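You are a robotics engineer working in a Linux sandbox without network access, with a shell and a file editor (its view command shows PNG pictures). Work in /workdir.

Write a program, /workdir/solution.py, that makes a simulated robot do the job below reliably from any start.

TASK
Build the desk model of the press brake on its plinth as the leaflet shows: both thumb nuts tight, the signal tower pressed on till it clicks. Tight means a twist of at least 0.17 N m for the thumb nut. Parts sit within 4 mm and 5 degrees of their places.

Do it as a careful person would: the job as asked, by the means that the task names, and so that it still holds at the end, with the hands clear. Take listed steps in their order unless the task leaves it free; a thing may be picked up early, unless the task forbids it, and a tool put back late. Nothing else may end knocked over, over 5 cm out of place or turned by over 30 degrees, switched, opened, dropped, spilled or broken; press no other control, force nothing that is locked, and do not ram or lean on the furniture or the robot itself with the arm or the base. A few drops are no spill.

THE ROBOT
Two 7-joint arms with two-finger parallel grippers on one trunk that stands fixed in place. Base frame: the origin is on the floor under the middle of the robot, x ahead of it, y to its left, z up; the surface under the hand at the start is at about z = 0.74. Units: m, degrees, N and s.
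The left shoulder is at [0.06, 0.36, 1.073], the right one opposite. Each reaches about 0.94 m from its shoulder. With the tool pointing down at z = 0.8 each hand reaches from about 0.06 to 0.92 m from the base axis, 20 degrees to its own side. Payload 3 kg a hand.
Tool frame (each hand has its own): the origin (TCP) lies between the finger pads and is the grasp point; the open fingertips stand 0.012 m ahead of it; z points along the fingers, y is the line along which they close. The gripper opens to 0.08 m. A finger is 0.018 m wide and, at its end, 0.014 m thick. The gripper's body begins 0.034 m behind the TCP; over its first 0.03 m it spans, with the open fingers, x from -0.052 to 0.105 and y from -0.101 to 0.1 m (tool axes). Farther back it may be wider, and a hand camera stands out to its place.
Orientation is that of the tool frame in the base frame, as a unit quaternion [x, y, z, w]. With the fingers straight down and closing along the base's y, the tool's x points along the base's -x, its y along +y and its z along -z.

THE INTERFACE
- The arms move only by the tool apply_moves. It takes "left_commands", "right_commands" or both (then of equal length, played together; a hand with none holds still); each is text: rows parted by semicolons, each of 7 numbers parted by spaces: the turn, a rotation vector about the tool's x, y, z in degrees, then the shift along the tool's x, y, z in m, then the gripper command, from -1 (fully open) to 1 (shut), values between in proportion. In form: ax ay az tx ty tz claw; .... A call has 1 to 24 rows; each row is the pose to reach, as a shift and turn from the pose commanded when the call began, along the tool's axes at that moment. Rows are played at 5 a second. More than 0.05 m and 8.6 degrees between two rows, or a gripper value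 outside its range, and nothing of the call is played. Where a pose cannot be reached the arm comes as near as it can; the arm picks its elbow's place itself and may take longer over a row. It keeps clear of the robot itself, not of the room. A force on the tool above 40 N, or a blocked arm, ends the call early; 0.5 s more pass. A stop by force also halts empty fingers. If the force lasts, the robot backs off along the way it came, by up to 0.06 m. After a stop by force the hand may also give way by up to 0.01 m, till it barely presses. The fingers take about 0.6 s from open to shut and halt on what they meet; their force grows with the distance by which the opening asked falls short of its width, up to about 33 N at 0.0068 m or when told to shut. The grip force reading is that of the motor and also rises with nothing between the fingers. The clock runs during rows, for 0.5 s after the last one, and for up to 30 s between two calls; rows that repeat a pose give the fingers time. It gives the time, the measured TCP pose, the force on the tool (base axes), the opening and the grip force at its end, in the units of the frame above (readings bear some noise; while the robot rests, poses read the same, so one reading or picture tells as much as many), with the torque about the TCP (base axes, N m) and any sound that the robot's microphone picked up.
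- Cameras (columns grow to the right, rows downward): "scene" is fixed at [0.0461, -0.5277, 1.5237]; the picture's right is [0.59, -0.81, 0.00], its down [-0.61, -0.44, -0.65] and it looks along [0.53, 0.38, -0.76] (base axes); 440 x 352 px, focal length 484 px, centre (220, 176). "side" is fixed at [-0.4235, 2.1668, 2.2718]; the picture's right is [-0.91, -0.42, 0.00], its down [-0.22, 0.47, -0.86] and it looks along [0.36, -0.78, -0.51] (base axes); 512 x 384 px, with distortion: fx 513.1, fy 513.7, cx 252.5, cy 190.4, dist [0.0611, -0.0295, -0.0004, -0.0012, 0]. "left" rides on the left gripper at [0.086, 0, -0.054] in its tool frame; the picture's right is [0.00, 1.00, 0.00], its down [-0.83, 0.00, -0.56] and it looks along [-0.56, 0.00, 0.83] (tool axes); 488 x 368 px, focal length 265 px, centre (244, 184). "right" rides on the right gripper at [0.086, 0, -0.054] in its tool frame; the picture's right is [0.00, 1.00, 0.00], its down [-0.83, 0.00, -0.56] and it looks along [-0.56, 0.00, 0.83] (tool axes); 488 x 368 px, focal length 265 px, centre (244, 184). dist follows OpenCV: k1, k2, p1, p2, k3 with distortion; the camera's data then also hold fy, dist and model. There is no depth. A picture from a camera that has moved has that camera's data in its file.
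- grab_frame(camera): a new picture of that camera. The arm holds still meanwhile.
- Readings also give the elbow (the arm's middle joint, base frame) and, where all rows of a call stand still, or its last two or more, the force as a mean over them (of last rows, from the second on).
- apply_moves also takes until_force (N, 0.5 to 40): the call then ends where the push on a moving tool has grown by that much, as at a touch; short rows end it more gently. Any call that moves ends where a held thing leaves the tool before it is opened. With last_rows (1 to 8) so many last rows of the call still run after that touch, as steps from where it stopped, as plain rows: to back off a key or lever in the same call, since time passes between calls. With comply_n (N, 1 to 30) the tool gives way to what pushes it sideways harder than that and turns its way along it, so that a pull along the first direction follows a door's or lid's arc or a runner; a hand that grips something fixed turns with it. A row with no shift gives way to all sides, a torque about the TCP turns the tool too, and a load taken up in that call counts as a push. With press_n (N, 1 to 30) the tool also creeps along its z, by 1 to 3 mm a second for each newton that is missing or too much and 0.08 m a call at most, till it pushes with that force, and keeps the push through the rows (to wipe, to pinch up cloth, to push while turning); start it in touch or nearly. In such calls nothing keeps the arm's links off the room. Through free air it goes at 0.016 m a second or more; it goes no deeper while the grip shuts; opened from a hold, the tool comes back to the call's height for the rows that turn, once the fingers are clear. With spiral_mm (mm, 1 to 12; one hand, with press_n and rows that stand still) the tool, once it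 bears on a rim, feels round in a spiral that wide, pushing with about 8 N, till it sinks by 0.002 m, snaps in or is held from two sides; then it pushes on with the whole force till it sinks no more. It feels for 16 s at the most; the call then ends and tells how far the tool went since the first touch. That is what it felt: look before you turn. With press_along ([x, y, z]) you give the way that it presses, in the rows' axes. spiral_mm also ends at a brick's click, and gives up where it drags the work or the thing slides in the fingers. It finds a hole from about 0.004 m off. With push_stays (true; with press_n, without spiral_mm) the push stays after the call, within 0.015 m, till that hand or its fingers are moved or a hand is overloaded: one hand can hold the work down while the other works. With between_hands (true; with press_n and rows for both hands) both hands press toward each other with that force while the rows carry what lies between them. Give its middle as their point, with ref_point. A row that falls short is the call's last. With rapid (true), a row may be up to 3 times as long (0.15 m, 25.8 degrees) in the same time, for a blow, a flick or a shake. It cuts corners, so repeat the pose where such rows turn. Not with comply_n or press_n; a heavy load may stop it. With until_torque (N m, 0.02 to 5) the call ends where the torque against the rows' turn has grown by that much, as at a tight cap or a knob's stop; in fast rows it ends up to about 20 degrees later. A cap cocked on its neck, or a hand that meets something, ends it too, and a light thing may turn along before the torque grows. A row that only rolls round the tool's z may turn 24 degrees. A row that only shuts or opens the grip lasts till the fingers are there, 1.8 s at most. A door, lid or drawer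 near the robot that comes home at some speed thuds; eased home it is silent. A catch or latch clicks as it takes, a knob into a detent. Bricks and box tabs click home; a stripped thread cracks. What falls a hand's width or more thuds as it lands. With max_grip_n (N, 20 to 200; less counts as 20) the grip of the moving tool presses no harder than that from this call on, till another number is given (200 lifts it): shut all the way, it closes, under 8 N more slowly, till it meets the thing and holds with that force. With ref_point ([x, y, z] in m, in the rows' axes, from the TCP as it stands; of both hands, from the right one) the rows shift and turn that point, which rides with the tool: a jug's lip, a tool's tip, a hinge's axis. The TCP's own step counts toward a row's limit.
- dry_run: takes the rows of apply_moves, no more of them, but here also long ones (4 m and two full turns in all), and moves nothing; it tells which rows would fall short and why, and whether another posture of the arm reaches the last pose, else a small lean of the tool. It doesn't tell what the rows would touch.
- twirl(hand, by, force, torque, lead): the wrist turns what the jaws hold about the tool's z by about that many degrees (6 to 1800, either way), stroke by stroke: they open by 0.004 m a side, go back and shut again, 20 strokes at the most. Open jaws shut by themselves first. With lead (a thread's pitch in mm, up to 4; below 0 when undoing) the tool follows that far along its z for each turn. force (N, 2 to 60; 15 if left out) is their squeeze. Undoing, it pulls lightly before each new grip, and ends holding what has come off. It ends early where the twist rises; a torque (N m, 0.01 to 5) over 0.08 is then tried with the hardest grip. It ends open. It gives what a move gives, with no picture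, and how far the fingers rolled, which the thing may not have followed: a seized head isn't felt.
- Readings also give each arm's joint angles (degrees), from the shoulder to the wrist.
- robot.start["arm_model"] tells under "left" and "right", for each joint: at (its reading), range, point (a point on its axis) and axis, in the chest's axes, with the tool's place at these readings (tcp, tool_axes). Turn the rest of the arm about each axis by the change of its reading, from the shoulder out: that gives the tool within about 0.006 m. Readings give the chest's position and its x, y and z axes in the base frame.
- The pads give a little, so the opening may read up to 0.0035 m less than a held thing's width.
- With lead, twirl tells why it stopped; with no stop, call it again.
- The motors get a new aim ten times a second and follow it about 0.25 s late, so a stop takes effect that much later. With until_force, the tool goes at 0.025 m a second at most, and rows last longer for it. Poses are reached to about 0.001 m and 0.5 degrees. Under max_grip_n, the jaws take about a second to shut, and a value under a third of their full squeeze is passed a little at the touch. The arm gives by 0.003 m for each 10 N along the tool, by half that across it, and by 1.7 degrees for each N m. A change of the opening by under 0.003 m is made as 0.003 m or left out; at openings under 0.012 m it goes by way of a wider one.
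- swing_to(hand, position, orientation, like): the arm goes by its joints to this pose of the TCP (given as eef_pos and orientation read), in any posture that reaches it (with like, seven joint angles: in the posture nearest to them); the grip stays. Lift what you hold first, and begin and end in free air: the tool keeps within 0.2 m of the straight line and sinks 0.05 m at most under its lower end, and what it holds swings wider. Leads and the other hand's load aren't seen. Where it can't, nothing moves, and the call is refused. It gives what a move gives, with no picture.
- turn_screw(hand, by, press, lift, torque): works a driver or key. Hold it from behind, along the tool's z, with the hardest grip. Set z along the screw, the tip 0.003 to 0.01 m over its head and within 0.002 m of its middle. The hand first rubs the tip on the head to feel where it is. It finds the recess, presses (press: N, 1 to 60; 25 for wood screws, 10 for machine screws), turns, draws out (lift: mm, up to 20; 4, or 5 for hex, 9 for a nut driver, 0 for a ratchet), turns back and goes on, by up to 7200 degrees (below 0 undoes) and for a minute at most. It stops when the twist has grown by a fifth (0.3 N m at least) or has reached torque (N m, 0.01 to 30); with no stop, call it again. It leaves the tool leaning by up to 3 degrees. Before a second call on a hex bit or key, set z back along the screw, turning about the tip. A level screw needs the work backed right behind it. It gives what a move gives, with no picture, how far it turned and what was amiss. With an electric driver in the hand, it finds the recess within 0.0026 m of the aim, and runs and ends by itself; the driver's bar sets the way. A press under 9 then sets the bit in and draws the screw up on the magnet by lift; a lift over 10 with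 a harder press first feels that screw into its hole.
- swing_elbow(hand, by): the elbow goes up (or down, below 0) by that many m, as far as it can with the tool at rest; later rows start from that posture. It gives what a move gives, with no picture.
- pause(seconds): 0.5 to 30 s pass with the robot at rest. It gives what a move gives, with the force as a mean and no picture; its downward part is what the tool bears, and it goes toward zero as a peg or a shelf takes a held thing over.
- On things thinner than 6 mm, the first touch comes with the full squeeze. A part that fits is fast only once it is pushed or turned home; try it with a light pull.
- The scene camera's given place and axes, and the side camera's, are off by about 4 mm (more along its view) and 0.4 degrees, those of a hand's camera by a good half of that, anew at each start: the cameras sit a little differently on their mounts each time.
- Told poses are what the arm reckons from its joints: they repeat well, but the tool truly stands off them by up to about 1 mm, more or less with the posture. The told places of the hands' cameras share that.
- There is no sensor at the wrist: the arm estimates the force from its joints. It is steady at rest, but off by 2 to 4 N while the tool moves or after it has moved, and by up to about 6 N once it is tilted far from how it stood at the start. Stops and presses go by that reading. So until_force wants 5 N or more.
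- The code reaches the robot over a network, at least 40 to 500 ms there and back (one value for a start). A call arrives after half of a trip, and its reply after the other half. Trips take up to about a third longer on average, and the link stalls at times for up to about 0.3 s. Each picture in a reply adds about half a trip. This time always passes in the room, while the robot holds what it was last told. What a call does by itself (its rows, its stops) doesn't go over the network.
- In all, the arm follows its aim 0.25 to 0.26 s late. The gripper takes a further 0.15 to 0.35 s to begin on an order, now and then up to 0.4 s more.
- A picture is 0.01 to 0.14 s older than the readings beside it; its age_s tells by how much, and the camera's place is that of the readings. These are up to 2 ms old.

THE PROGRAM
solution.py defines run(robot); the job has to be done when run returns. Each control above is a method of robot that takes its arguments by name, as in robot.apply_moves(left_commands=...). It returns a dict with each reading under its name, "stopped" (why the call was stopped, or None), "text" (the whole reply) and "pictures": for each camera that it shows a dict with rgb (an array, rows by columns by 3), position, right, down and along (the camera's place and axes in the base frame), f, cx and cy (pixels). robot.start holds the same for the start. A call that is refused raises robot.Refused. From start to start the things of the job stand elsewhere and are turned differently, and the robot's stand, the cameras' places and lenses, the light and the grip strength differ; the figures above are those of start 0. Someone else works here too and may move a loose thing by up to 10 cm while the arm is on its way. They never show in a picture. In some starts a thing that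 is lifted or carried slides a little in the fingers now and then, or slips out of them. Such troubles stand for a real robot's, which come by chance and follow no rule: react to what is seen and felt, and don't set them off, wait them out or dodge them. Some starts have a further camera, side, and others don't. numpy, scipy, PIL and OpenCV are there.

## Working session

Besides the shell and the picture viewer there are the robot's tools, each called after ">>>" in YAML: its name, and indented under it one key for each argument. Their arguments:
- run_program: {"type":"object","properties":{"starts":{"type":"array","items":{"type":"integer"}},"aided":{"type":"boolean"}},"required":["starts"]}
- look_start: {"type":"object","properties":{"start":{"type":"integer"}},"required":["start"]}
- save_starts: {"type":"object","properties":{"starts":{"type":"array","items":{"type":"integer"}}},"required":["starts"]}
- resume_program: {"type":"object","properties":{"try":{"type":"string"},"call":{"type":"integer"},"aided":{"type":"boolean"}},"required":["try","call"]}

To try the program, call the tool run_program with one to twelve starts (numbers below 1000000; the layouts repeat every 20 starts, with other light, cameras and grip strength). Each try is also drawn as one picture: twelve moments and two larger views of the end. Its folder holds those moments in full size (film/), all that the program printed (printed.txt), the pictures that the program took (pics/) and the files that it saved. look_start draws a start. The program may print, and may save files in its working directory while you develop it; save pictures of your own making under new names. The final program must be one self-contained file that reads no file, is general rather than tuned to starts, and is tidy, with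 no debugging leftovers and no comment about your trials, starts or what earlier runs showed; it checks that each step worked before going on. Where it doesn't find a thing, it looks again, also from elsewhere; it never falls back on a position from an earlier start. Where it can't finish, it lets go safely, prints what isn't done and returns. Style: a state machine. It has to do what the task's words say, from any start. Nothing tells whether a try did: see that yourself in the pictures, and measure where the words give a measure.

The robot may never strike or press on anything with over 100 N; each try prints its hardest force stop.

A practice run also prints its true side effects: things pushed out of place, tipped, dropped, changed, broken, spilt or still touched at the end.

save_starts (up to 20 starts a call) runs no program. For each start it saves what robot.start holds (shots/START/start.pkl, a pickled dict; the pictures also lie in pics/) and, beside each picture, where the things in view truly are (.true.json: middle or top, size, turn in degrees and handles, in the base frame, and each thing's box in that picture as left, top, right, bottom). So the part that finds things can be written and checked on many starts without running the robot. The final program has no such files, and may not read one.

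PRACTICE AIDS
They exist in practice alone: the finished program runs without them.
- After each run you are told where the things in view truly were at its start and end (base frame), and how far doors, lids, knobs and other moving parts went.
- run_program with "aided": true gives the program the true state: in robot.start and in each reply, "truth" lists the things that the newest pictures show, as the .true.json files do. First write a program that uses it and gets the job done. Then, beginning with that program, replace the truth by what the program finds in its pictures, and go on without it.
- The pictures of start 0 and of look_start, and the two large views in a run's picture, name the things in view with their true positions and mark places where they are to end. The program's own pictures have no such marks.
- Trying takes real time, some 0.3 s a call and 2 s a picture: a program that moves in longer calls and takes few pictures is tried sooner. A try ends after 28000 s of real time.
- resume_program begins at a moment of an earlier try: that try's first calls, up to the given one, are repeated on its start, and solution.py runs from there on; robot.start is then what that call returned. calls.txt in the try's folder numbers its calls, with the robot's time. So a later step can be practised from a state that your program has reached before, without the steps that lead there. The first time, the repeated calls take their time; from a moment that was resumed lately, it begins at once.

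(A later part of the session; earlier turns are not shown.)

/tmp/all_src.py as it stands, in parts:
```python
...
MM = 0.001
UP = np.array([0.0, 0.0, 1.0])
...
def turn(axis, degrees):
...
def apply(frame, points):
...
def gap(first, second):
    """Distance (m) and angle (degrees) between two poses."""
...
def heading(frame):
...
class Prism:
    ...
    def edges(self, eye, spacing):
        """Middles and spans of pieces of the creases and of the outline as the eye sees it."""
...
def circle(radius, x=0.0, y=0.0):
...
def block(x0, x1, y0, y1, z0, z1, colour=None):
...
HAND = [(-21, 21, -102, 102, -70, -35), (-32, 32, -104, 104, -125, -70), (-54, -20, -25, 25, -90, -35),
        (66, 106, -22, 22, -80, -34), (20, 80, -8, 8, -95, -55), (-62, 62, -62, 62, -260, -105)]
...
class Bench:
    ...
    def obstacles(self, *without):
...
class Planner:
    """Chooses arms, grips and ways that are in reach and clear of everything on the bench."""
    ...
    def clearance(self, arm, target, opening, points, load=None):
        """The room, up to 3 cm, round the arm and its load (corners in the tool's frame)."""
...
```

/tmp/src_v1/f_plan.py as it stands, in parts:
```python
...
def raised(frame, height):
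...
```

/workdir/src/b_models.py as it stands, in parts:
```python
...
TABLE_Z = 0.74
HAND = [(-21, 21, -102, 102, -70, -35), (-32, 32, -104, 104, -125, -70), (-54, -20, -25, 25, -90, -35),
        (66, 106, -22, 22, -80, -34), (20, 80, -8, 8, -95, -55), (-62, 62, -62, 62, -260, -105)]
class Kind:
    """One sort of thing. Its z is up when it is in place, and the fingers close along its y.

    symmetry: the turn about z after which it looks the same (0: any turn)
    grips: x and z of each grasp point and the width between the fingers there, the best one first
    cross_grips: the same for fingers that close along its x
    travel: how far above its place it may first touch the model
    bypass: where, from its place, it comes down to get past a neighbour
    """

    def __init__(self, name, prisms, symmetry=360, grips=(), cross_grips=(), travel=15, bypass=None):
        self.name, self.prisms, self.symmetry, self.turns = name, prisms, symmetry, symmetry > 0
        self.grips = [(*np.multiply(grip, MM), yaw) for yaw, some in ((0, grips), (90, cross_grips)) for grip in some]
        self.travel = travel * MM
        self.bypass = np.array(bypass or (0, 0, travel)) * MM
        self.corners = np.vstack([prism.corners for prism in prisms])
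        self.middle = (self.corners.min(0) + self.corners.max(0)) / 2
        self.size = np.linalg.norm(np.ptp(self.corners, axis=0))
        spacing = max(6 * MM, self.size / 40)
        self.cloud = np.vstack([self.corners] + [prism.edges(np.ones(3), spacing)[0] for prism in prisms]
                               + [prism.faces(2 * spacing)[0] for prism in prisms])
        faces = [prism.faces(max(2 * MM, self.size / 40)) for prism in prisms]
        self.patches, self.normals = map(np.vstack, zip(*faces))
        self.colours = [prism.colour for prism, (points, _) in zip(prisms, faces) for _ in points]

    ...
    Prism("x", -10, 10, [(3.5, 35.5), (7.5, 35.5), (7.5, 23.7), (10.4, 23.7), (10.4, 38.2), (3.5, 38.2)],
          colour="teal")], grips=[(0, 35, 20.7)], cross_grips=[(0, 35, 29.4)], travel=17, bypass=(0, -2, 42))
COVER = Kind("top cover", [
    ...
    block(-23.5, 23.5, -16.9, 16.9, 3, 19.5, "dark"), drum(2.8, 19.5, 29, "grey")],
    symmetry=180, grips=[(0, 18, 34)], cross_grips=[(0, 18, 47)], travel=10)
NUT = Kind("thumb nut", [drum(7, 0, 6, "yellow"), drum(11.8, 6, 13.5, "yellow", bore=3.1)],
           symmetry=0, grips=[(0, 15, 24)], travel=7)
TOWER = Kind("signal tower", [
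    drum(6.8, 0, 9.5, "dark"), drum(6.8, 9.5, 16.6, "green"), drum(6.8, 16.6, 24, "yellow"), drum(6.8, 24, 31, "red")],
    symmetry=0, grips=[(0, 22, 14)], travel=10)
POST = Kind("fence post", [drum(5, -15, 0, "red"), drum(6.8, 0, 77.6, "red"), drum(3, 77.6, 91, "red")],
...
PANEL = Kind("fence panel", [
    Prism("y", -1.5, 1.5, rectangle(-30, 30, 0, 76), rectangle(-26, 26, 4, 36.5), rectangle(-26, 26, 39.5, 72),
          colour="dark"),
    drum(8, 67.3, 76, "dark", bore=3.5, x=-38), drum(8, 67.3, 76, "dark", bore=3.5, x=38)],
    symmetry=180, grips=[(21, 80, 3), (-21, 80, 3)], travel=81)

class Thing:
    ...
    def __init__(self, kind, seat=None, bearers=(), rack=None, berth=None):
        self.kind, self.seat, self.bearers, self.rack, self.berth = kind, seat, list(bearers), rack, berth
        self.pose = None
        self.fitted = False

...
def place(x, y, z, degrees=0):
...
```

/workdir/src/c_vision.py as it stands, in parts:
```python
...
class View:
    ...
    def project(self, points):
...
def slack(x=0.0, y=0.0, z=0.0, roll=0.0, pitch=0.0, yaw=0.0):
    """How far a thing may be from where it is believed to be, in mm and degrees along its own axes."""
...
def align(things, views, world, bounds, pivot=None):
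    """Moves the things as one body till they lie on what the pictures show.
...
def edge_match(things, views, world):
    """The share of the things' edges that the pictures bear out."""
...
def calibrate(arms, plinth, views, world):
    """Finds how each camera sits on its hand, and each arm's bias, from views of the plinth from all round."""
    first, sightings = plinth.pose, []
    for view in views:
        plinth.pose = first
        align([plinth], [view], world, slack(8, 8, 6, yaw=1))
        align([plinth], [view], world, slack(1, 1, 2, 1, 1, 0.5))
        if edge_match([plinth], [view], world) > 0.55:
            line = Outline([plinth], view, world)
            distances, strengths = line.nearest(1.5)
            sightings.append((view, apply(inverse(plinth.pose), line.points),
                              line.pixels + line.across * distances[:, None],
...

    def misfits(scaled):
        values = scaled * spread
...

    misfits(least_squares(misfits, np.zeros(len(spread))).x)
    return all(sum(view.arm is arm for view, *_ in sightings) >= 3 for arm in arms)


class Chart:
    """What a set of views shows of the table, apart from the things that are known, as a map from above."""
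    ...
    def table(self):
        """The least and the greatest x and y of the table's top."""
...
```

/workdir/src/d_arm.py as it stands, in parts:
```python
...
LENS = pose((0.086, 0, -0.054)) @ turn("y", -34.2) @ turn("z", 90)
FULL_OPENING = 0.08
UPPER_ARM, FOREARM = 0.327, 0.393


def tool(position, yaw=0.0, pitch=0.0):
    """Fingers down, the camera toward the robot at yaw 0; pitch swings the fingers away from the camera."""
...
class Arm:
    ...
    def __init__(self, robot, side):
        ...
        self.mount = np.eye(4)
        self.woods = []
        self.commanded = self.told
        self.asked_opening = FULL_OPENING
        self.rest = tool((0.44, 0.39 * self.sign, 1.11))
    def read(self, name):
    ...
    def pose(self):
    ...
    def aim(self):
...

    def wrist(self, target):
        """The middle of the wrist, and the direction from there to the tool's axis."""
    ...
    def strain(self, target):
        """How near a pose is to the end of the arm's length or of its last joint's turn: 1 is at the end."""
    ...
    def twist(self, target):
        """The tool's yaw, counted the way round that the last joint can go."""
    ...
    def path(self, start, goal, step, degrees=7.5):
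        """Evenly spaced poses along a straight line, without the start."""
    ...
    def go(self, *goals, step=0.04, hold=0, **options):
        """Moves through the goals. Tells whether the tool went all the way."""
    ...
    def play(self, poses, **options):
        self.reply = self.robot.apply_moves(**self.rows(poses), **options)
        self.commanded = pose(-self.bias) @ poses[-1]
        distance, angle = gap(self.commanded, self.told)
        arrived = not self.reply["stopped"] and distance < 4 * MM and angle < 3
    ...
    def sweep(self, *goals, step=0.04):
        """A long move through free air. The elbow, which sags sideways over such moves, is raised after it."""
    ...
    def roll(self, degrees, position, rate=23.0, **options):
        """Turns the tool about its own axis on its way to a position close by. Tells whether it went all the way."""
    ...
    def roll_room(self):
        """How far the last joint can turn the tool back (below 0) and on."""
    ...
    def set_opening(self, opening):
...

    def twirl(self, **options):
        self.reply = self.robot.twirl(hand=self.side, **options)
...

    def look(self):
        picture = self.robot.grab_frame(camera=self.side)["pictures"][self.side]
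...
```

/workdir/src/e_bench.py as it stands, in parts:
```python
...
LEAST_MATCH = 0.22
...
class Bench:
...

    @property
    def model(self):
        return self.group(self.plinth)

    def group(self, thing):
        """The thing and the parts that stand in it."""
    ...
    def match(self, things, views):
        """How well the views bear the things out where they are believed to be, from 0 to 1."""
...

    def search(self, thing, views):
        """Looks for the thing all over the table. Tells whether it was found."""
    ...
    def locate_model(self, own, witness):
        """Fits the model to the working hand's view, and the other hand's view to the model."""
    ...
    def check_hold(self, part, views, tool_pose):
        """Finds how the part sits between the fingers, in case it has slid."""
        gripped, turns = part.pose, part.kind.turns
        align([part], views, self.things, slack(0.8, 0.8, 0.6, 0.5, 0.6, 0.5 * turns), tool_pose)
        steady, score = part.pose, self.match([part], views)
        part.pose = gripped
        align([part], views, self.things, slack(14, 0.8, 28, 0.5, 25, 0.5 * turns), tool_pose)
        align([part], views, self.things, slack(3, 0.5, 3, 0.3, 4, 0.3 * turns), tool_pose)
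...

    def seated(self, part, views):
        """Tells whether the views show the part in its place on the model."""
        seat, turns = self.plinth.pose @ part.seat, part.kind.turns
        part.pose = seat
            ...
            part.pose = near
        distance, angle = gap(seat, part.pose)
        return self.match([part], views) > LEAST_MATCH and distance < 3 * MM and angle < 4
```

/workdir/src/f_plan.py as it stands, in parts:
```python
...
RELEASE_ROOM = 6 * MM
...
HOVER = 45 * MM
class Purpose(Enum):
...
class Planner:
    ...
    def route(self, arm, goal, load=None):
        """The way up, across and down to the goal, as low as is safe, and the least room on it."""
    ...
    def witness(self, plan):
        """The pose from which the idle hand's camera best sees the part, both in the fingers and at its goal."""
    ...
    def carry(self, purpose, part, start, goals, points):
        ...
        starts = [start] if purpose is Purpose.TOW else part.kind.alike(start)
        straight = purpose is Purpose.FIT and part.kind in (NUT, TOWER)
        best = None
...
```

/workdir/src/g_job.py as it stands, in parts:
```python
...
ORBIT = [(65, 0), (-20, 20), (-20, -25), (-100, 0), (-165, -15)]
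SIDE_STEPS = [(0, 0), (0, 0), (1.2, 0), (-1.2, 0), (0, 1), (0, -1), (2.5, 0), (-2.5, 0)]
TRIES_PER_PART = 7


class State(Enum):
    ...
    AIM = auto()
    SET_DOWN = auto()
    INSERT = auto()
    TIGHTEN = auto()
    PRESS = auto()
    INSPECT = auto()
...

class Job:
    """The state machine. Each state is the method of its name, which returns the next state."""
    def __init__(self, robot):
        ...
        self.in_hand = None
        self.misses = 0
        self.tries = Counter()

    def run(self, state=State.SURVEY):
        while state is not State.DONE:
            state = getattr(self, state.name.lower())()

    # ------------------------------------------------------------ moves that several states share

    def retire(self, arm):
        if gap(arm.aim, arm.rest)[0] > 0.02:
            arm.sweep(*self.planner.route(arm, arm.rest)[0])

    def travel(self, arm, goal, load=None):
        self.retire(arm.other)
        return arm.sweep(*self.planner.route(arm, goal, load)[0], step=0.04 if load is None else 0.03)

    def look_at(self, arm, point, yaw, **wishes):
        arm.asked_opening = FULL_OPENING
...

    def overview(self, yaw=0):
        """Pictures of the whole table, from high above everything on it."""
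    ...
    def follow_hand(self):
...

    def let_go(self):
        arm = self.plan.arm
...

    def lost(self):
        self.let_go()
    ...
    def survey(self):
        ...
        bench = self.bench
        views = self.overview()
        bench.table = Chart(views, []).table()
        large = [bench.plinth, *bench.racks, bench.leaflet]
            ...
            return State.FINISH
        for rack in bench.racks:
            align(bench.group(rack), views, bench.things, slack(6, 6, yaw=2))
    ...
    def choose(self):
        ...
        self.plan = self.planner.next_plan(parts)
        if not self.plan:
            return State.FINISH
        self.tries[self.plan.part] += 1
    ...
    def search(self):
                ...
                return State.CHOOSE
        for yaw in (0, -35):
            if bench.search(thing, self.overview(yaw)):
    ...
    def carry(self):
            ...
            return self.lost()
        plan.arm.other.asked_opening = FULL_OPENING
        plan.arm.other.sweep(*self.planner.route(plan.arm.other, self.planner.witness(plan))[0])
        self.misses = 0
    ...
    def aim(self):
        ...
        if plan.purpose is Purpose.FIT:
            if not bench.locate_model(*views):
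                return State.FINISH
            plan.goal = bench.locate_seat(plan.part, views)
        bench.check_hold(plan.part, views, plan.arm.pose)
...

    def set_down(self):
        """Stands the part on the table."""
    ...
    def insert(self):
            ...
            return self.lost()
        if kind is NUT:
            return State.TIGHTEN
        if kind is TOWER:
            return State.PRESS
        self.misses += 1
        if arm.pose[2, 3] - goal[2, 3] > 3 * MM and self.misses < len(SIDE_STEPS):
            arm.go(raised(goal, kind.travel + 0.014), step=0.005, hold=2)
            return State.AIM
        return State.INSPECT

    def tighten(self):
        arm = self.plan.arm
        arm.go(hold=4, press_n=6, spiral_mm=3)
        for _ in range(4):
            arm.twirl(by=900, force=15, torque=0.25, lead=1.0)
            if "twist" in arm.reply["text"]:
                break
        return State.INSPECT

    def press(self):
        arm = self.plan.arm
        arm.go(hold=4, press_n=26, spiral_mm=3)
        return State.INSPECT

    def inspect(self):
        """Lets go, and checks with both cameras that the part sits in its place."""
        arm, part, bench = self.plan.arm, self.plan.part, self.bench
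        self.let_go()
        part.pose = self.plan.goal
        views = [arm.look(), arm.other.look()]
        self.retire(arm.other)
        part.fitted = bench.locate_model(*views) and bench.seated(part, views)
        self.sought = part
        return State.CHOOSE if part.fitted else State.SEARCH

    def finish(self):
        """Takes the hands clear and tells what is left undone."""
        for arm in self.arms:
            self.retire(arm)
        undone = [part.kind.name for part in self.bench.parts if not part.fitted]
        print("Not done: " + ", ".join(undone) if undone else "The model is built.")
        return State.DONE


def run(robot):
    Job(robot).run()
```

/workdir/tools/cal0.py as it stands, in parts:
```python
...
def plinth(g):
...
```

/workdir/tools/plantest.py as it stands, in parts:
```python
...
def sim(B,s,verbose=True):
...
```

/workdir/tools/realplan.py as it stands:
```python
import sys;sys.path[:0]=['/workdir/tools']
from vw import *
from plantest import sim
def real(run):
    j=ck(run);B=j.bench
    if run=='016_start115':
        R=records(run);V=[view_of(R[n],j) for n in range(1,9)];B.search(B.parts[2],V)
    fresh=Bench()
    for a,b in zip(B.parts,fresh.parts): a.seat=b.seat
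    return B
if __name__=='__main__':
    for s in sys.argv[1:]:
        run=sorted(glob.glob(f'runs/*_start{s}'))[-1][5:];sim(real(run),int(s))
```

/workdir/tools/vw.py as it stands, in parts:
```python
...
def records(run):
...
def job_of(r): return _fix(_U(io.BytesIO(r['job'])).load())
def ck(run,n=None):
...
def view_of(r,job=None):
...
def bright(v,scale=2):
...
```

```bash
cd /workdir && python - <<'E'
def sub(p,a,b,n=1):
    s=open(p).read();assert s.count(a)>=1,(p,a);open(p,'w').write(s.replace(a,b) if n==0 else s.replace(a,b,n))
def between(p,a,b,new):
    s=open(p).read();i=s.index(a);j=s.index(b,i);open(p,'w').write(s[:i]+new+s[j:])
open('tools/ed.py','w').write('''def sub(p,a,b,n=1):
    p='/workdir/'+p;s=open(p).read();assert s.count(a)>=1,(p,a);open(p,'w').write(s.replace(a,b) if n==0 else s.replace(a,b,n))
def between(p,a,b,new):
    p='/workdir/'+p;s=open(p).read();i=s.index(a);j=s.index(b,i) if b else len(s);open(p,'w').write(s[:i]+new+s[j:])
''')
sub('src/b_models.py','grips=[(21, 80, 3), (-21, 80, 3)], travel=81','grips=[(21, 80, 3), (-21, 80, 3), (38, 80, 16), (-38, 80, 16)], travel=81')
between('src/d_arm.py','    def twirl(','    def look(','')
sub('src/d_arm.py','''        self.woods = []
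''','''        self.woods = []
        self.sounds = ""
''')
sub('src/d_arm.py','''        self.commanded = pose(-self.bias) @ poses[-1]
''','''        self.sounds += str(self.reply.get("heard", ""))
        self.commanded = pose(-self.bias) @ poses[-1]
''')
sub('src/e_bench.py','''        gripped, turns = part.pose, part.kind.turns
        align([part], views, self.things, slack(0.8, 0.8, 0.6, 0.5, 0.6, 0.5 * turns), tool_pose)''','''        gripped, turns = part.pose, part.kind.turns
        swivel = 20 if part.kind is PANEL else 0.5 * turns
        align([part], views, self.things, slack(0.8, 0.8, 0.6, 0.5, 0.6, min(swivel, 2)), tool_pose)''')
sub('src/e_bench.py','slack(14, 0.8, 28, 0.5, 25, 0.5 * turns)','slack(14, 0.8, 28, 0.5, 25, swivel)')
p='src/g_job.py'
sub(p,'''TRIES_PER_PART = 7
''','''SURVEY_YAWS = (0, -35, 30)
TRIES_PER_PART = 7
THREAD_PITCH = 1 * MM
TIGHT_TORQUES = (0.3, 0.2)
PRESS_FORCE = 28
''')
sub(p,'''    TIGHTEN = auto()
''','''    START_THREAD = auto()
    TIGHTEN = auto()
''')
between(p,'    def run(self, state','    # -----','''    def run(self, state=State.SURVEY):
        while state is not State.DONE:
            try:
                state = getattr(self, state.name.lower())()
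            except self.robot.Refused as refusal:
                print(f"The robot refused a move: {refusal}")
                state = State.DONE if state is State.FINISH else State.FINISH
        undone = [part.kind.name for part in self.bench.parts if not part.fitted]
        print("Not done: " + ", ".join(undone) if undone else "The model is built.")

    def may_try(self, what, limit=TRIES_PER_PART):
        self.tries[what] += 1
        return self.tries[what] <= limit

''')
between(p,'    def let_go(','    def lost(','''    def call_witness(self):
        arm = self.plan.arm.other
        arm.asked_opening = FULL_OPENING
        arm.sweep(*self.planner.route(arm, self.planner.witness(self.plan))[0])

    def back_off(self):
        arm = self.plan.arm
        above = raised(arm.aim, HOVER)
        if not arm.go(above, step=0.01):
            arm.go(above, step=0.01)

    def let_go(self):
        arm = self.plan.arm
        arm.set_opening(max(arm.read("opening"), self.plan.width) + RELEASE_ROOM)
        self.in_hand = None
        self.back_off()

''')
between(p,'        views = self.overview()\n','        for rack in bench.racks:','''        if not self.may_try(State.SURVEY, len(SURVEY_YAWS)):
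            return State.FINISH
        views = self.overview(SURVEY_YAWS[self.tries[State.SURVEY] - 1])
        bench.table = Chart(views, []).table()
        large = [bench.plinth, *bench.racks, bench.leaflet]
        if not all([bench.search(thing, views) for thing in large]):
            return State.SURVEY
        close = [self.look_at(arm, bench.plinth.middle, yaw * arm.sign, distance=0.23, pitch=pitch)
                 for arm in self.arms for yaw, pitch in ORBIT]
        if not calibrate(self.arms, bench.plinth, views + close, bench.things):
            return State.SURVEY
''')
sub(p,'def overview(self, yaw=0)','def overview(self, yaw)')
sub(p,'for yaw in (0, -35):','for yaw in SURVEY_YAWS:')
between(p,'        if not self.plan:\n','    def search(','''        return State.APPROACH if self.plan and self.may_try(self.plan.part) else State.FINISH

''')
between(p,'        plan.arm.other.asked_opening = FULL_OPENING\n','        self.misses = 0','''        self.call_witness()
''')
sub(p,'''            if not bench.locate_model(*views):
                return State.FINISH
''','''            if not bench.locate_model(*views):
                return State.FOLLOW
''')
sub(p,'''    SET_DOWN = auto()
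''','''    FOLLOW = auto()
    SET_DOWN = auto()
''')
sub(p,'''    def set_down(self):''','''    def follow(self):
        """Looks for the model, which has been moved, with the idle hand, while the other one keeps its part."""
        plan, bench = self.plan, self.bench
        arm, point, views = plan.arm.other, bench.plinth.middle, []
        self.retire(arm)
        plan.arm.sweep(raised(plan.arm.aim, plan.arm.rest[2, 3] - plan.arm.aim[2, 3]), plan.arm.rest, step=0.03)
        self.follow_hand()
        views = [self.look_at(arm, point, yaw * arm.sign, distance=0.36) for yaw in (30, -20, -70)]
        if not bench.search(bench.plinth, views) or not self.may_try(plan.part):
            return State.FINISH
        plan.goal = bench.plinth.pose @ plan.part.seat
        if plan.arm.strain(plan.goal @ plan.grip) > 1:
            plan.goal, plan.purpose = plan.start, Purpose.SET_ASIDE
        return State.CARRY

    def set_down(self):''')
sub(p,"arm, point, views = plan.arm.other, bench.plinth.middle, []","arm, point = plan.arm.other, bench.plinth.middle")
between(p,'        if kind is NUT:\n','def run(robot)','''        self.misses += 1
        if arm.pose[2, 3] - goal[2, 3] > kind.proud + 3 * MM and self.misses < len(SIDE_STEPS):
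            arm.go(raised(goal, kind.travel + 0.014), step=0.005, hold=2)
            return State.AIM
        return FASTENING.get(kind, State.RELEASE)

    def start_thread(self):
        """Turns the nut on the end of its stud, first back and then on, so that it takes the thread."""
        plan, arm = self.plan, self.plan.arm
        self.retire(arm.other)
        axis = pose(plan.goal[:3, 3])
        for end, sink in enumerate((0, 1.2 * MM)):
            degrees = 0.9 * arm.roll_room()[end]
            shares = np.linspace(0, 1, int(abs(degrees) / 7) + 2)[1:]
            arm.go(*[raised(axis @ turn("z", -share * degrees) @ inverse(axis) @ arm.aim, -share * sink)
                     for share in shares])
        return State.TIGHTEN

    def tighten(self):
        """Runs the nut down with a light grip, which slips at the end, then turns it tight with a firm one."""
        plan, arm = self.plan, self.plan.arm
        centre, loose = (plan.goal @ plan.grip)[:3, 3], plan.width + 7 * MM

        def new_grip(opening, position):
            arm.set_opening(loose)
            arm.roll(arm.roll_room()[0], position)
            arm.set_opening(opening)

        arm.set_opening(loose)
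        arm.go(tool(centre, arm.twist(arm.aim)), step=0.004, until_force=10)
        for strokes in (8, 2, 4):
            for _ in range(strokes):
                new_grip(plan.width - 2.5 * MM, centre + THREAD_PITCH * UP)
                arm.roll(arm.roll_room()[1], centre)
            for torque in TIGHT_TORQUES:
                new_grip(0, centre)
                arm.roll(45, centre, rate=2, until_torque=torque)
                if "torque" in str(arm.reply["stopped"]):
                    plan.part.fastened = True
                    return State.RELEASE
        return State.RELEASE

    def press(self):
        """Presses on the top of the tower with the shut fingertips and listens for its click."""
        plan, arm = self.plan, self.plan.arm
        if self.in_hand is not None:
            self.let_go()
        top = tool(apply(plan.goal, (0, 0, TOWER.corners[:, 2].max() + FINGERTIP)), arm.twist(arm.aim))
        arm.set_opening(0)
        arm.go(raised(top, 0.012), step=0.006, hold=1)
        arm.go(raised(top, -3 * MM), step=0.0015, until_force=6)
        arm.go(hold=12, press_n=PRESS_FORCE)
        plan.part.fastened = "snap" in arm.sounds or "click" in arm.sounds
        self.back_off()
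        arm.set_opening(FULL_OPENING / 2)
        return State.INSPECT

    def release(self):
        """Lets go of the part in its place."""
        self.let_go()
        return State.INSPECT

    def inspect(self):
        """Checks with both cameras that the part sits in its place."""
        arm, part, bench = self.plan.arm, self.plan.part, self.bench
        part.pose = self.plan.goal
        if arm.other.at_rest:
            self.call_witness()
        views = [arm.look(), arm.other.look()]
        self.retire(arm.other)
        self.sought = part
        if not (bench.locate_model(*views) and bench.find_at_seat(part, views)):
            return State.SEARCH
        distance, angle = gap(bench.plinth.pose @ part.seat, part.pose)
        part.fitted = distance < 3 * MM and angle < 4 and (part.fastened or part.kind not in FASTENING)
        centred = np.linalg.norm((part.pose - self.plan.goal)[:2, 3]) < 3 * MM
        if not part.fitted and centred and part.kind in FASTENING:
            return FASTENING[part.kind] if self.may_try((part, "fastening"), 2) else State.FINISH
        return State.CHOOSE

    def finish(self):
        """Puts back what a hand still holds and takes the hands clear."""
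        if self.in_hand is not None:
            self.plan.goal = self.plan.start
            self.follow_hand()
            self.travel(self.plan.arm, raised(self.plan.goal @ inverse(self.in_hand), HOVER), self.plan.part)
            self.set_down()
        for arm in self.arms:
            self.retire(arm)
        return State.DONE


''')
sub(p,'''class Job:''','''FASTENING = {NUT: State.TIGHTEN, TOWER: State.PRESS}


class Job:''')
sub(p,"        return FASTENING.get(kind, State.RELEASE)","        return State.START_THREAD if kind is NUT else FASTENING.get(kind, State.RELEASE)")
sub(p,"if gap(arm.aim, arm.rest)[0] > 0.02:","if not arm.at_rest:")
sub(p,'''        self.call_witness()
        self.misses = 0
''','''        self.call_witness()
        self.misses, plan.arm.sounds = 0, ""
''')
sub('src/d_arm.py','''    def wrist(self''','''    @property
    def at_rest(self):
        return gap(self.aim, self.rest)[0] < 0.02

    def wrist(self''')
sub('src/d_arm.py','''FULL_OPENING = 0.08
''','''FULL_OPENING = 0.08
FINGERTIP = 0.012
''')
between('src/e_bench.py','    def seated(','        seat, turns','''    def find_at_seat(self, part, views):
        """Finds how the part sits in or near its place on the model. Tells whether it is seen there."""
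''')
between('src/e_bench.py','        distance, angle = gap(seat, part.pose)','< 4','        return self.match([part], views) > LEAST_MATCH@@')
sub('src/e_bench.py','@@< 4','')
sub('src/b_models.py','''    bypass: where''','''    proud: how far above its place it stands till it is screwed or pressed home
    bypass: where''')
sub('src/b_models.py','travel=15, bypass=None','travel=15, proud=0, bypass=None')
sub('src/b_models.py','self.travel = travel * MM','self.travel, self.proud = travel * MM, proud * MM')
sub('src/b_models.py','travel=7)','travel=7, proud=6)')
sub('src/b_models.py','grips=[(0, 22, 14)], travel=10)','grips=[(0, 22, 14)], travel=10, proud=3)')
sub('src/b_models.py','        self.fitted = False','        self.fitted = self.fastened = False')
sub('src/f_plan.py','part.kind in (NUT, TOWER)','part.kind is NUT')
E
cat > /tmp/t.py <<'E'
import sys;sys.path[:0]=['/workdir/tools']
from vw import *
for r in sorted(glob.glob('runs/016_*'))[:6]:
    R=records(r[5:]);j=job_of(R[9]);V=[view_of(R[n],j) for n in R];B=j.bench;first=B.plinth.pose;o=[]
    for v in V:
        B.plinth.pose=first;align([B.plinth],[v],B.things,slack(8,8,6,yaw=1));align([B.plinth],[v],B.things,slack(1,1,2,1,1,.5));o.append(edge_match([B.plinth],[v],B.things))
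    print(r,np.array(o))
E
python /tmp/t.py & python tools/realplan.py 105 107 112 36 100 114; wait; python build.py
```

```text
105 gauge:l TOW[-4 -1]gauge:l bed:l ASIDE-housi:l die:r frame:r frame:r ram:l bar:l housi:l housi:r/16 cover:r nut:l(3) nut:r(3) post:r(3) post:r tower:l FAIL FENCE PANEL 4s
107 gauge:l ASIDE-tower:r TOW[-7 -2]gauge:r bed:l ASIDE-housi:r/8 ASIDE-nut:l/8 die:r frame:r frame:r ram:l bar:l housi:r housi:l cover:r nut:l(3) nut:l(4) post:r/8 post:r tower:l FAIL FENCE PANEL 7s
112 gauge:r TOW[-2  0]gauge:r bed:l die:r frame:r frame:r ram:l bar:l housi:r housi:r cover:r nut:r(3) nut:l(3) post:r/8 post:r tower:r FAIL FENCE PANEL 4s
runs/016_start100 [0.8  0.52 0.86 0.93 0.86 0.87 0.94 0.92 0.87 0.7  0.86 0.84 0.89 0.88 0.75 0.87 0.91 0.94]
runs/016_start102 [0.74 0.54 0.87 0.86 0.84 0.79 0.9  0.92 0.9  0.81 0.9  0.83 0.88 0.81 0.75 0.89 0.89 0.88]
runs/016_start103 [0.62 0.69 0.73 0.71 0.69 0.8  0.81 0.83 0.77 0.76 0.76 0.65 0.8  0.8  0.81 0.8  0.85 0.84]
runs/016_start105 [0.84 0.77 0.87 0.88 0.77 0.74 0.78 0.89 0.85 0.79 0.91 0.86 0.92 0.78 0.74 0.82 0.92 0.89]
runs/016_start106 [0.77 0.8  0.88 0.85 0.87 0.89 0.87 0.87 0.91 0.72 0.9  0.89 0.89 0.88 0.79 0.92 0.93 0.91]
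runs/016_start107 [0.79 0.81 0.9  0.91 0.6  0.   0.85 0.88 0.89 0.8  0.87 0.8  0.87 0.88 0.84 0.88 0.91 0.9 ]
36 gauge:l bed:l die:r frame:r frame:r ram:l bar:l housi:l housi:l/16 cover:r nut:r(3) nut:l(3) post:r/8 post:r tower:r FAIL FENCE PANEL 3s
100 gauge:l bed:l ASIDE-housi:l die:r frame:r frame:r ram:l bar:l housi:r housi:l cover:r nut:r(3) nut:r(3) post:r/8 post:r/8 tower:l panel:r/16(6) 3s
114 gauge:l ASIDE-die:r TOW[-6 -4]gauge:r bed:l ASIDE-housi:r/40(4) ASIDE-tower:l/40(6) die:l frame:r frame:r ram:l bar:l housi:l housi:r/8 cover:r nut:l(3) nut:r(3) post:r/27(3) post:r/8 tower:r panel:r/16(6) 5s
1651 lines
```

```bash
cd /workdir && python - <<'E'
import sys;sys.path[:0]=['tools']
from ed import *
p='src/b_models.py'
sub(p,'''    grips: x and z of each grasp point and the width between the fingers there, the best one first
    cross_grips: the same for fingers that close along its x
''','''    grips: x and z of each grasp point, the width between the fingers there and their turn, if any; the best first
''')
sub(p,'cross_grips=(), ','')
sub(p,'''[(*np.multiply(grip, MM), yaw) for yaw, some in ((0, grips), (90, cross_grips)) for grip in some]''','''[(x * MM, z * MM, width * MM, sum(yaw)) for x, z, width, *yaw in grips]''')
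sub(p,'grips=[(0, 35, 20.7)], cross_grips=[(0, 35, 29.4)]','grips=[(0, 35, 20.7), (0, 35, 29.4, 90)]')
sub(p,'grips=[(0, 18, 34)], cross_grips=[(0, 18, 47)]','grips=[(0, 18, 34), (0, 18, 47, 90)]')
sub(p,'(38, 80, 16), (-38, 80, 16)]','(38, 81, 16, -30), (-38, 81, 16, -30)]')
sub('src/c_vision.py','>= 3 for arm in arms','>= 5 for arm in arms')
E
(python tools/realplan.py 105 107 112 & python tools/realplan.py 36 100 114; wait) | sed 's/ .* tower:/ /'; python - <<'E'
import sys;sys.path[:0]=['/workdir/tools']
from vw import *
R=records('015_start30');print([(n,r['state']) for n,r in R.items()])
v=view_of([r for r in R.values() if r['state']=='approach'][0]);a=bright(v,5)[350:1250,900:1550]
v=view_of([r for r in R.values() if r['state']=='inspect'][0]);b=bright(v,5)[350:1250,800:1750]
cv2.imwrite('view/v.png',np.hstack([a,b]))
E
```

```text
36 r FAIL FENCE PANEL 3s
105 l FAIL FENCE PANEL 4s
100 l panel:r/8(4) 3s
107 l FAIL FENCE PANEL 7s
114 r panel:r/8(4) 5s
112 r FAIL FENCE PANEL 3s
[(1, None), (2, None), (3, None), (4, None), (5, None), (6, None), (7, None), (8, None), (9, None), (10, None), (11, 'approach'), (12, 'aim'), (13, 'aim'), (14, 'inspect'), (15, 'inspect')]
```

View /workdir/view/v.png

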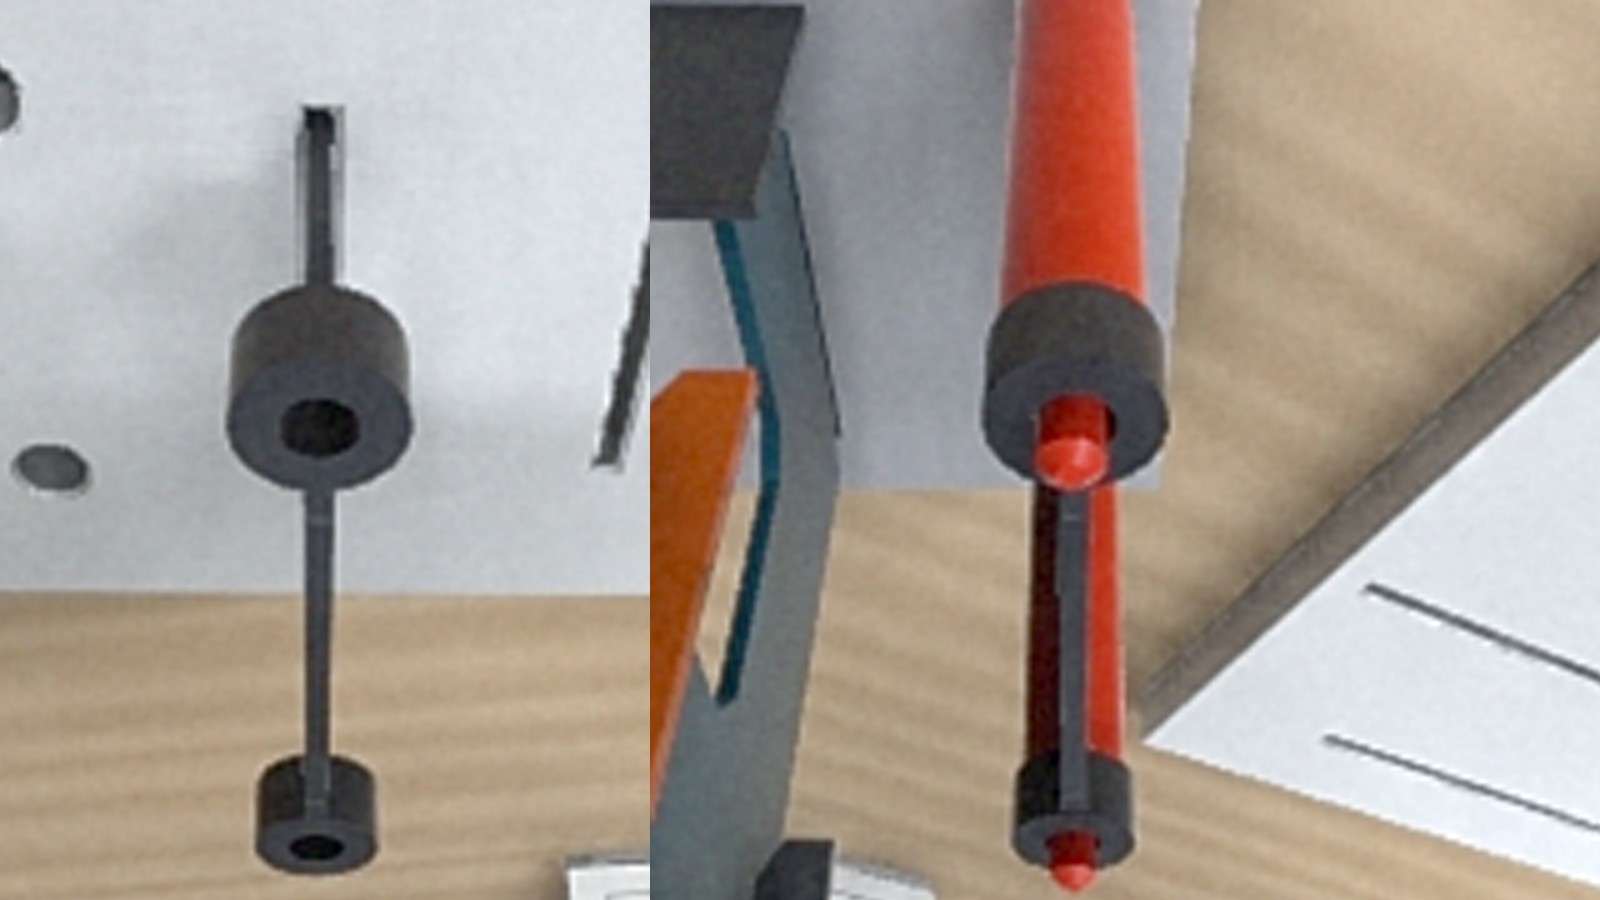

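```bash
cd /workdir && cat > /tmp/t.py <<'E'
import sys;sys.path[:0]=['/workdir/tools']
from realplan import *
Bs=[]
for run in ('016_start105','016_start107','016_start112','013_start36','016_start108'):
    B=real(run);import io,contextlib
    with contextlib.redirect_stdout(io.StringIO()): sim(B,5)
    Bs.append(B);print(B.plinth.pose[:2,3],heading(B.plinth.pose))
j=ck('016_start105');arm=j.arms[1];B=Bs[0];P=Planner(B,j.arms);pn=B.parts[-1];pts=B.obstacles(pn)
for x,z,w,yaw in ((-21,80,3,0),(-38,81,16,0),(-42,81,16,0),(-38,81,16,-15),(-38,81,16,-30),(-40,81,16,-30),(-40,82,16,-20),(-40,81,16,-45),(-38,81,16,-60)):
    for pit in (0,4,8,16):
        g=tool((x*MM,0,(z+min(pit/8,3))*MM),yaw,pit)
        print(x,z,yaw,pit,'room %.1f'%(P.clearance(arm,B.plinth.pose@place(-90,-2,10.3,90)@g,(w+6)*MM,pts)*1e3),np.array([min(arm.strain(raised(b.plinth.pose@place(-90,-2,10.3,90)@g@turn('z',f),.1)) for f in(0,180)) for b in Bs]))
E
python /tmp/t.py
```

```text
[0.62 0.04] -158.59128390197475
[0.59 0.09] 170.2069736487959
[ 0.69 -0.08] 175.366078176356
[ 0.68 -0.03] 141.1505774334017
[ 0.68 -0.01] -87.75285254231704
-21 80 0 0 room 0.0 [0.91 0.83 0.85 0.73 0.46]
-21 80 0 4 room 0.0 [0.95 0.94 0.92 0.87 0.34]
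-21 80 0 8 room 0.5 [0.99 1.05 0.99 1.01 0.22]
-21 80 0 16 room 1.6 [1.07 1.28 1.13 1.28 0.  ]
-38 81 0 0 room 0.0 [0.95 0.95 0.92 0.88 0.33]
-38 81 0 4 room 0.0 [0.99 1.06 1.   1.02 0.2 ]
-38 81 0 8 room 0.0 [1.04 1.18 1.07 1.16 0.09]
-38 81 0 16 room 1.0 [1.12 1.41 1.22 1.43 0.  ]
-42 81 0 0 room 0.5 [0.96 0.98 0.94 0.92 0.29]
-42 81 0 4 room 1.5 [1.   1.09 1.02 1.05 0.17]
-42 81 0 8 room 2.3 [1.05 1.21 1.09 1.19 0.05]
-42 81 0 16 room 3.3 [1.14 1.44 1.25 1.47 0.  ]
-38 81 -15 0 room 0.0 [0.95 0.95 0.92 0.88 0.33]
-38 81 -15 4 room 0.0 [1.03 1.09 1.03 1.03 0.23]
-38 81 -15 8 room 0.5 [1.11 1.22 1.14 1.18 0.14]
-38 81 -15 16 room 4.6 [1.27 1.5  1.35 1.49 0.  ]
-38 81 -30 0 room 0.0 [0.95 0.95 0.92 0.88 0.33]
-38 81 -30 4 room 2.4 [1.06 1.1  1.05 1.04 0.26]
-38 81 -30 8 room 4.9 [1.17 1.25 1.19 1.19 0.2 ]
-38 81 -30 16 room 5.1 [1.4  1.56 1.45 1.51 0.09]
-40 81 -30 0 room 1.2 [0.96 0.97 0.93 0.9  0.31]
-40 81 -30 4 room 3.9 [1.07 1.11 1.06 1.05 0.25]
-40 81 -30 8 room 4.2 [1.18 1.27 1.2  1.21 0.19]
-40 81 -30 16 room 4.6 [1.4  1.57 1.46 1.52 0.08]
-40 82 -20 0 room 0.0 [0.96 0.97 0.94 0.9  0.31]
-40 82 -20 4 room 0.8 [1.05 1.11 1.05 1.05 0.23]
-40 82 -20 8 room 3.6 [1.14 1.25 1.17 1.21 0.14]
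-40 82 -20 16 room 5.5 [1.32 1.54 1.4  1.52 0.  ]
-40 81 -45 0 room 2.0 [0.96 0.97 0.93 0.9  0.31]
-40 81 -45 4 room 3.6 [1.09 1.12 1.08 1.05 0.29]
-40 81 -45 8 room 3.9 [1.23 1.27 1.23 1.2  0.26]
-40 81 -45 16 room 4.2 [1.5  1.59 1.53 1.5  0.23]
-38 81 -60 0 room 0.0 [0.95 0.95 0.92 0.88 0.33]
-38 81 -60 4 room 0.2 [1.1  1.1  1.08 1.01 0.34]
-38 81 -60 8 room 2.9 [1.25 1.25 1.23 1.15 0.36]
-38 81 -60 16 room 5.1 [1.55 1.55 1.55 1.41 0.4 ]
```

```bash
cd /workdir && cat > /tmp/t.py <<'E'
import sys;sys.path[:0]=['/workdir/tools']
from vw import *
c=[]
for run in ('013_start30','013_start36','013_start24'):
    R=records(run)
    for n,r in R.items():
        if r['state']!='aim':continue
        j=job_of(r)
        if j.plan.arm.side==r['side']:continue
        T=j.plan.arm.pose;e=apply(inverse(T),r['pic']['position']);v=view_of(r)
        uv=v.project(apply(T,[[-.04,0,-.06]]))[0]
        if 40<uv[0]<450 and 30<uv[1]<330:c.append((abs(np.degrees(np.arctan2(-e[0],abs(e[1])))-25),run,n,e,v,T,uv))
c.sort(key=lambda a:a[0]);ims=[]
for a in c[:6]:
    print(a[:4]);v,T,uv=a[4:];im=bright(v,3)
    for b in HAND[:3]:
        P=block(*b).edges(np.ones(3),.002)[0]
        for u,w in ((v.project(apply(T,P))+.5)*3).astype(int): cv2.circle(im,(u,w),1,(0,255,0) if b==HAND[2] else (255,0,0),-1)
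    im=np.pad(im,((300,300),(300,300),(0,0)));u,w=(uv*3).astype(int)+300;ims.append(im[w-250:w+200,u-250:u+250][::-1,::-1])
cv2.imwrite('view/v.png',np.vstack([np.hstack(ims[:3]),np.hstack(ims[3:])]))
E
python /tmp/t.py
```

```text
(np.float64(0.018325990581502083), '013_start36', 41, array([-0.12,  0.26, -0.1 ]))
(np.float64(0.16424681767204063), '013_start36', 36, array([-0.12,  0.26, -0.1 ]))
(np.float64(0.3331106927195364), '013_start36', 21, array([-0.11, -0.25, -0.14]))
(np.float64(0.6752101765200749), '013_start36', 46, array([-0.12, -0.26, -0.12]))
(np.float64(1.2747081964706837), '013_start36', 26, array([-0.11, -0.26, -0.15]))
(np.float64(5.237981451078461), '013_start30', 21, array([-0.14, -0.25, -0.14]))
```

View /workdir/view/v.png

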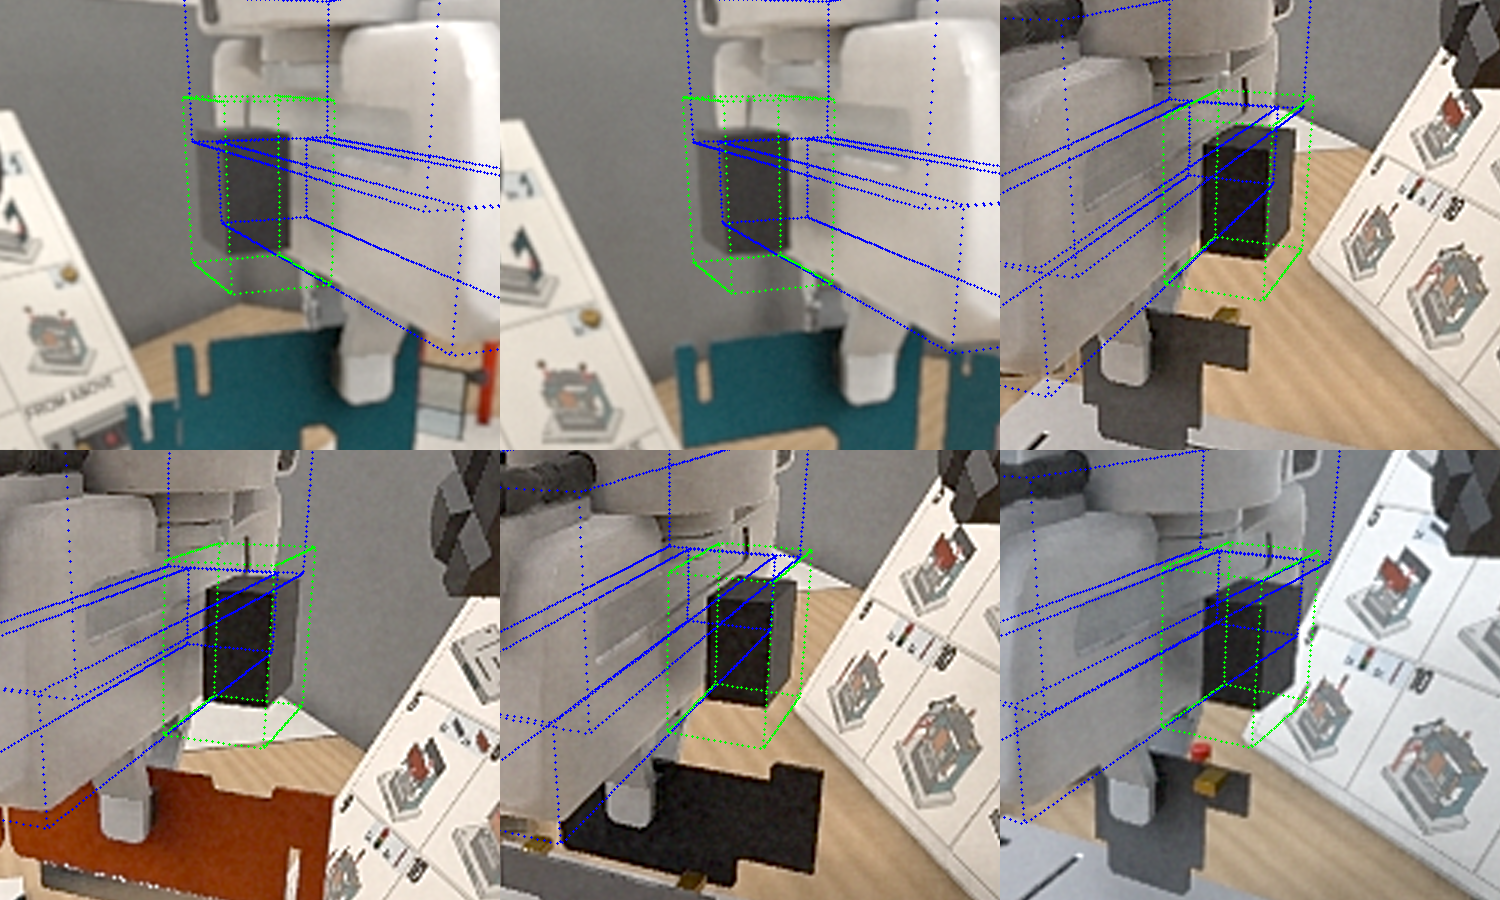

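```bash
cd /workdir && sed -i 's/(-54, -20, -25, 25, -90, -35)/(-54, -20, -19, 19, -82, -41)/' src/b_models.py && cat > /tmp/t.py <<'E'
import sys;sys.path[:0]=['/workdir/tools']
from realplan import *
B=real('016_start105');import io,contextlib
with contextlib.redirect_stdout(io.StringIO()): sim(B,5)
j=ck('016_start105');arm=j.arms[1];P=Planner(B,j.arms);pn=B.parts[-1];pts=B.obstacles(pn)
for x in(-38,-39,-40):
  for z in (80,81):
    print(x,z,np.array([P.clearance(arm,B.plinth.pose@place(-90,-2,10.3,90)@tool((x*MM,0,z*MM),yaw,0),22*MM,pts)*1e3 for yaw in (-5,-10,-15,-20,-30,-40)]))
E
python /tmp/t.py; sed -i 's/(38, 81, 16, -30), (-38, 81, 16, -30)/(39.5, 80, 16, -11), (-39.5, 80, 16, -11)/' src/b_models.py; (python tools/realplan.py 105 107 112 & python tools/realplan.py 36 100 114; wait) | sed 's/ .* tower:/ /'; python build.py
```

```text
-38 80 [0.   1.96 0.29 0.   0.   0.77]
-38 81 [0.   1.96 0.29 0.   0.   0.77]
-39 80 [0.26 2.94 0.72 0.   0.31 1.54]
-39 81 [0.26 2.94 0.72 0.   0.31 1.54]
-40 80 [1.26 3.91 0.85 0.   1.17 2.3 ]
-40 81 [1.26 3.93 0.85 0.   1.17 2.3 ]
36 r panel:r(5) 2s
105 l FAIL FENCE PANEL 3s
100 l panel:r/8(4) 3s
107 l FAIL FENCE PANEL 7s
114 r panel:r/8(4) 5s
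112 r FAIL FENCE PANEL 3s
1650 lines
```

```bash
cd /workdir && cat >> /tmp/t.py <<'E'
print()
for x in(-39.5,-41,-42):
  for z in (79,80,81,82):
    print(x,z,np.array([P.clearance(arm,B.plinth.pose@place(-90,-2,10.3,90)@tool((x*MM,0,z*MM),180+yaw,0),22*MM,pts)*1e3 for yaw in (-3,-5,-7,-10,-15,-20,-30)]))
E
python /tmp/t.py | tail -12
```

```text
-39.5 79 [0.   0.76 0.64 0.3  0.   0.   0.  ]
-39.5 80 [0.   0.76 1.42 1.3  0.   0.   0.  ]
-39.5 81 [0.   0.76 1.84 2.3  0.   0.   0.  ]
-39.5 82 [0.   0.76 1.84 2.8  0.   0.   0.  ]
-41 79 [1.16 2.25 0.48 0.3  0.   0.   0.  ]
-41 80 [1.16 2.25 1.35 1.3  0.   0.   0.  ]
-41 81 [1.16 2.25 2.33 1.85 0.   0.   0.  ]
-41 82 [1.16 2.25 3.32 1.85 0.   0.   0.  ]
-42 79 [2.16 3.09 0.39 0.3  0.   0.   0.  ]
-42 80 [2.16 3.25 1.32 1.3  0.   0.   0.  ]
-42 81 [2.16 3.25 2.31 1.39 0.   0.   0.  ]
-42 82 [2.16 3.25 3.31 1.39 0.   0.   0.  ]
```

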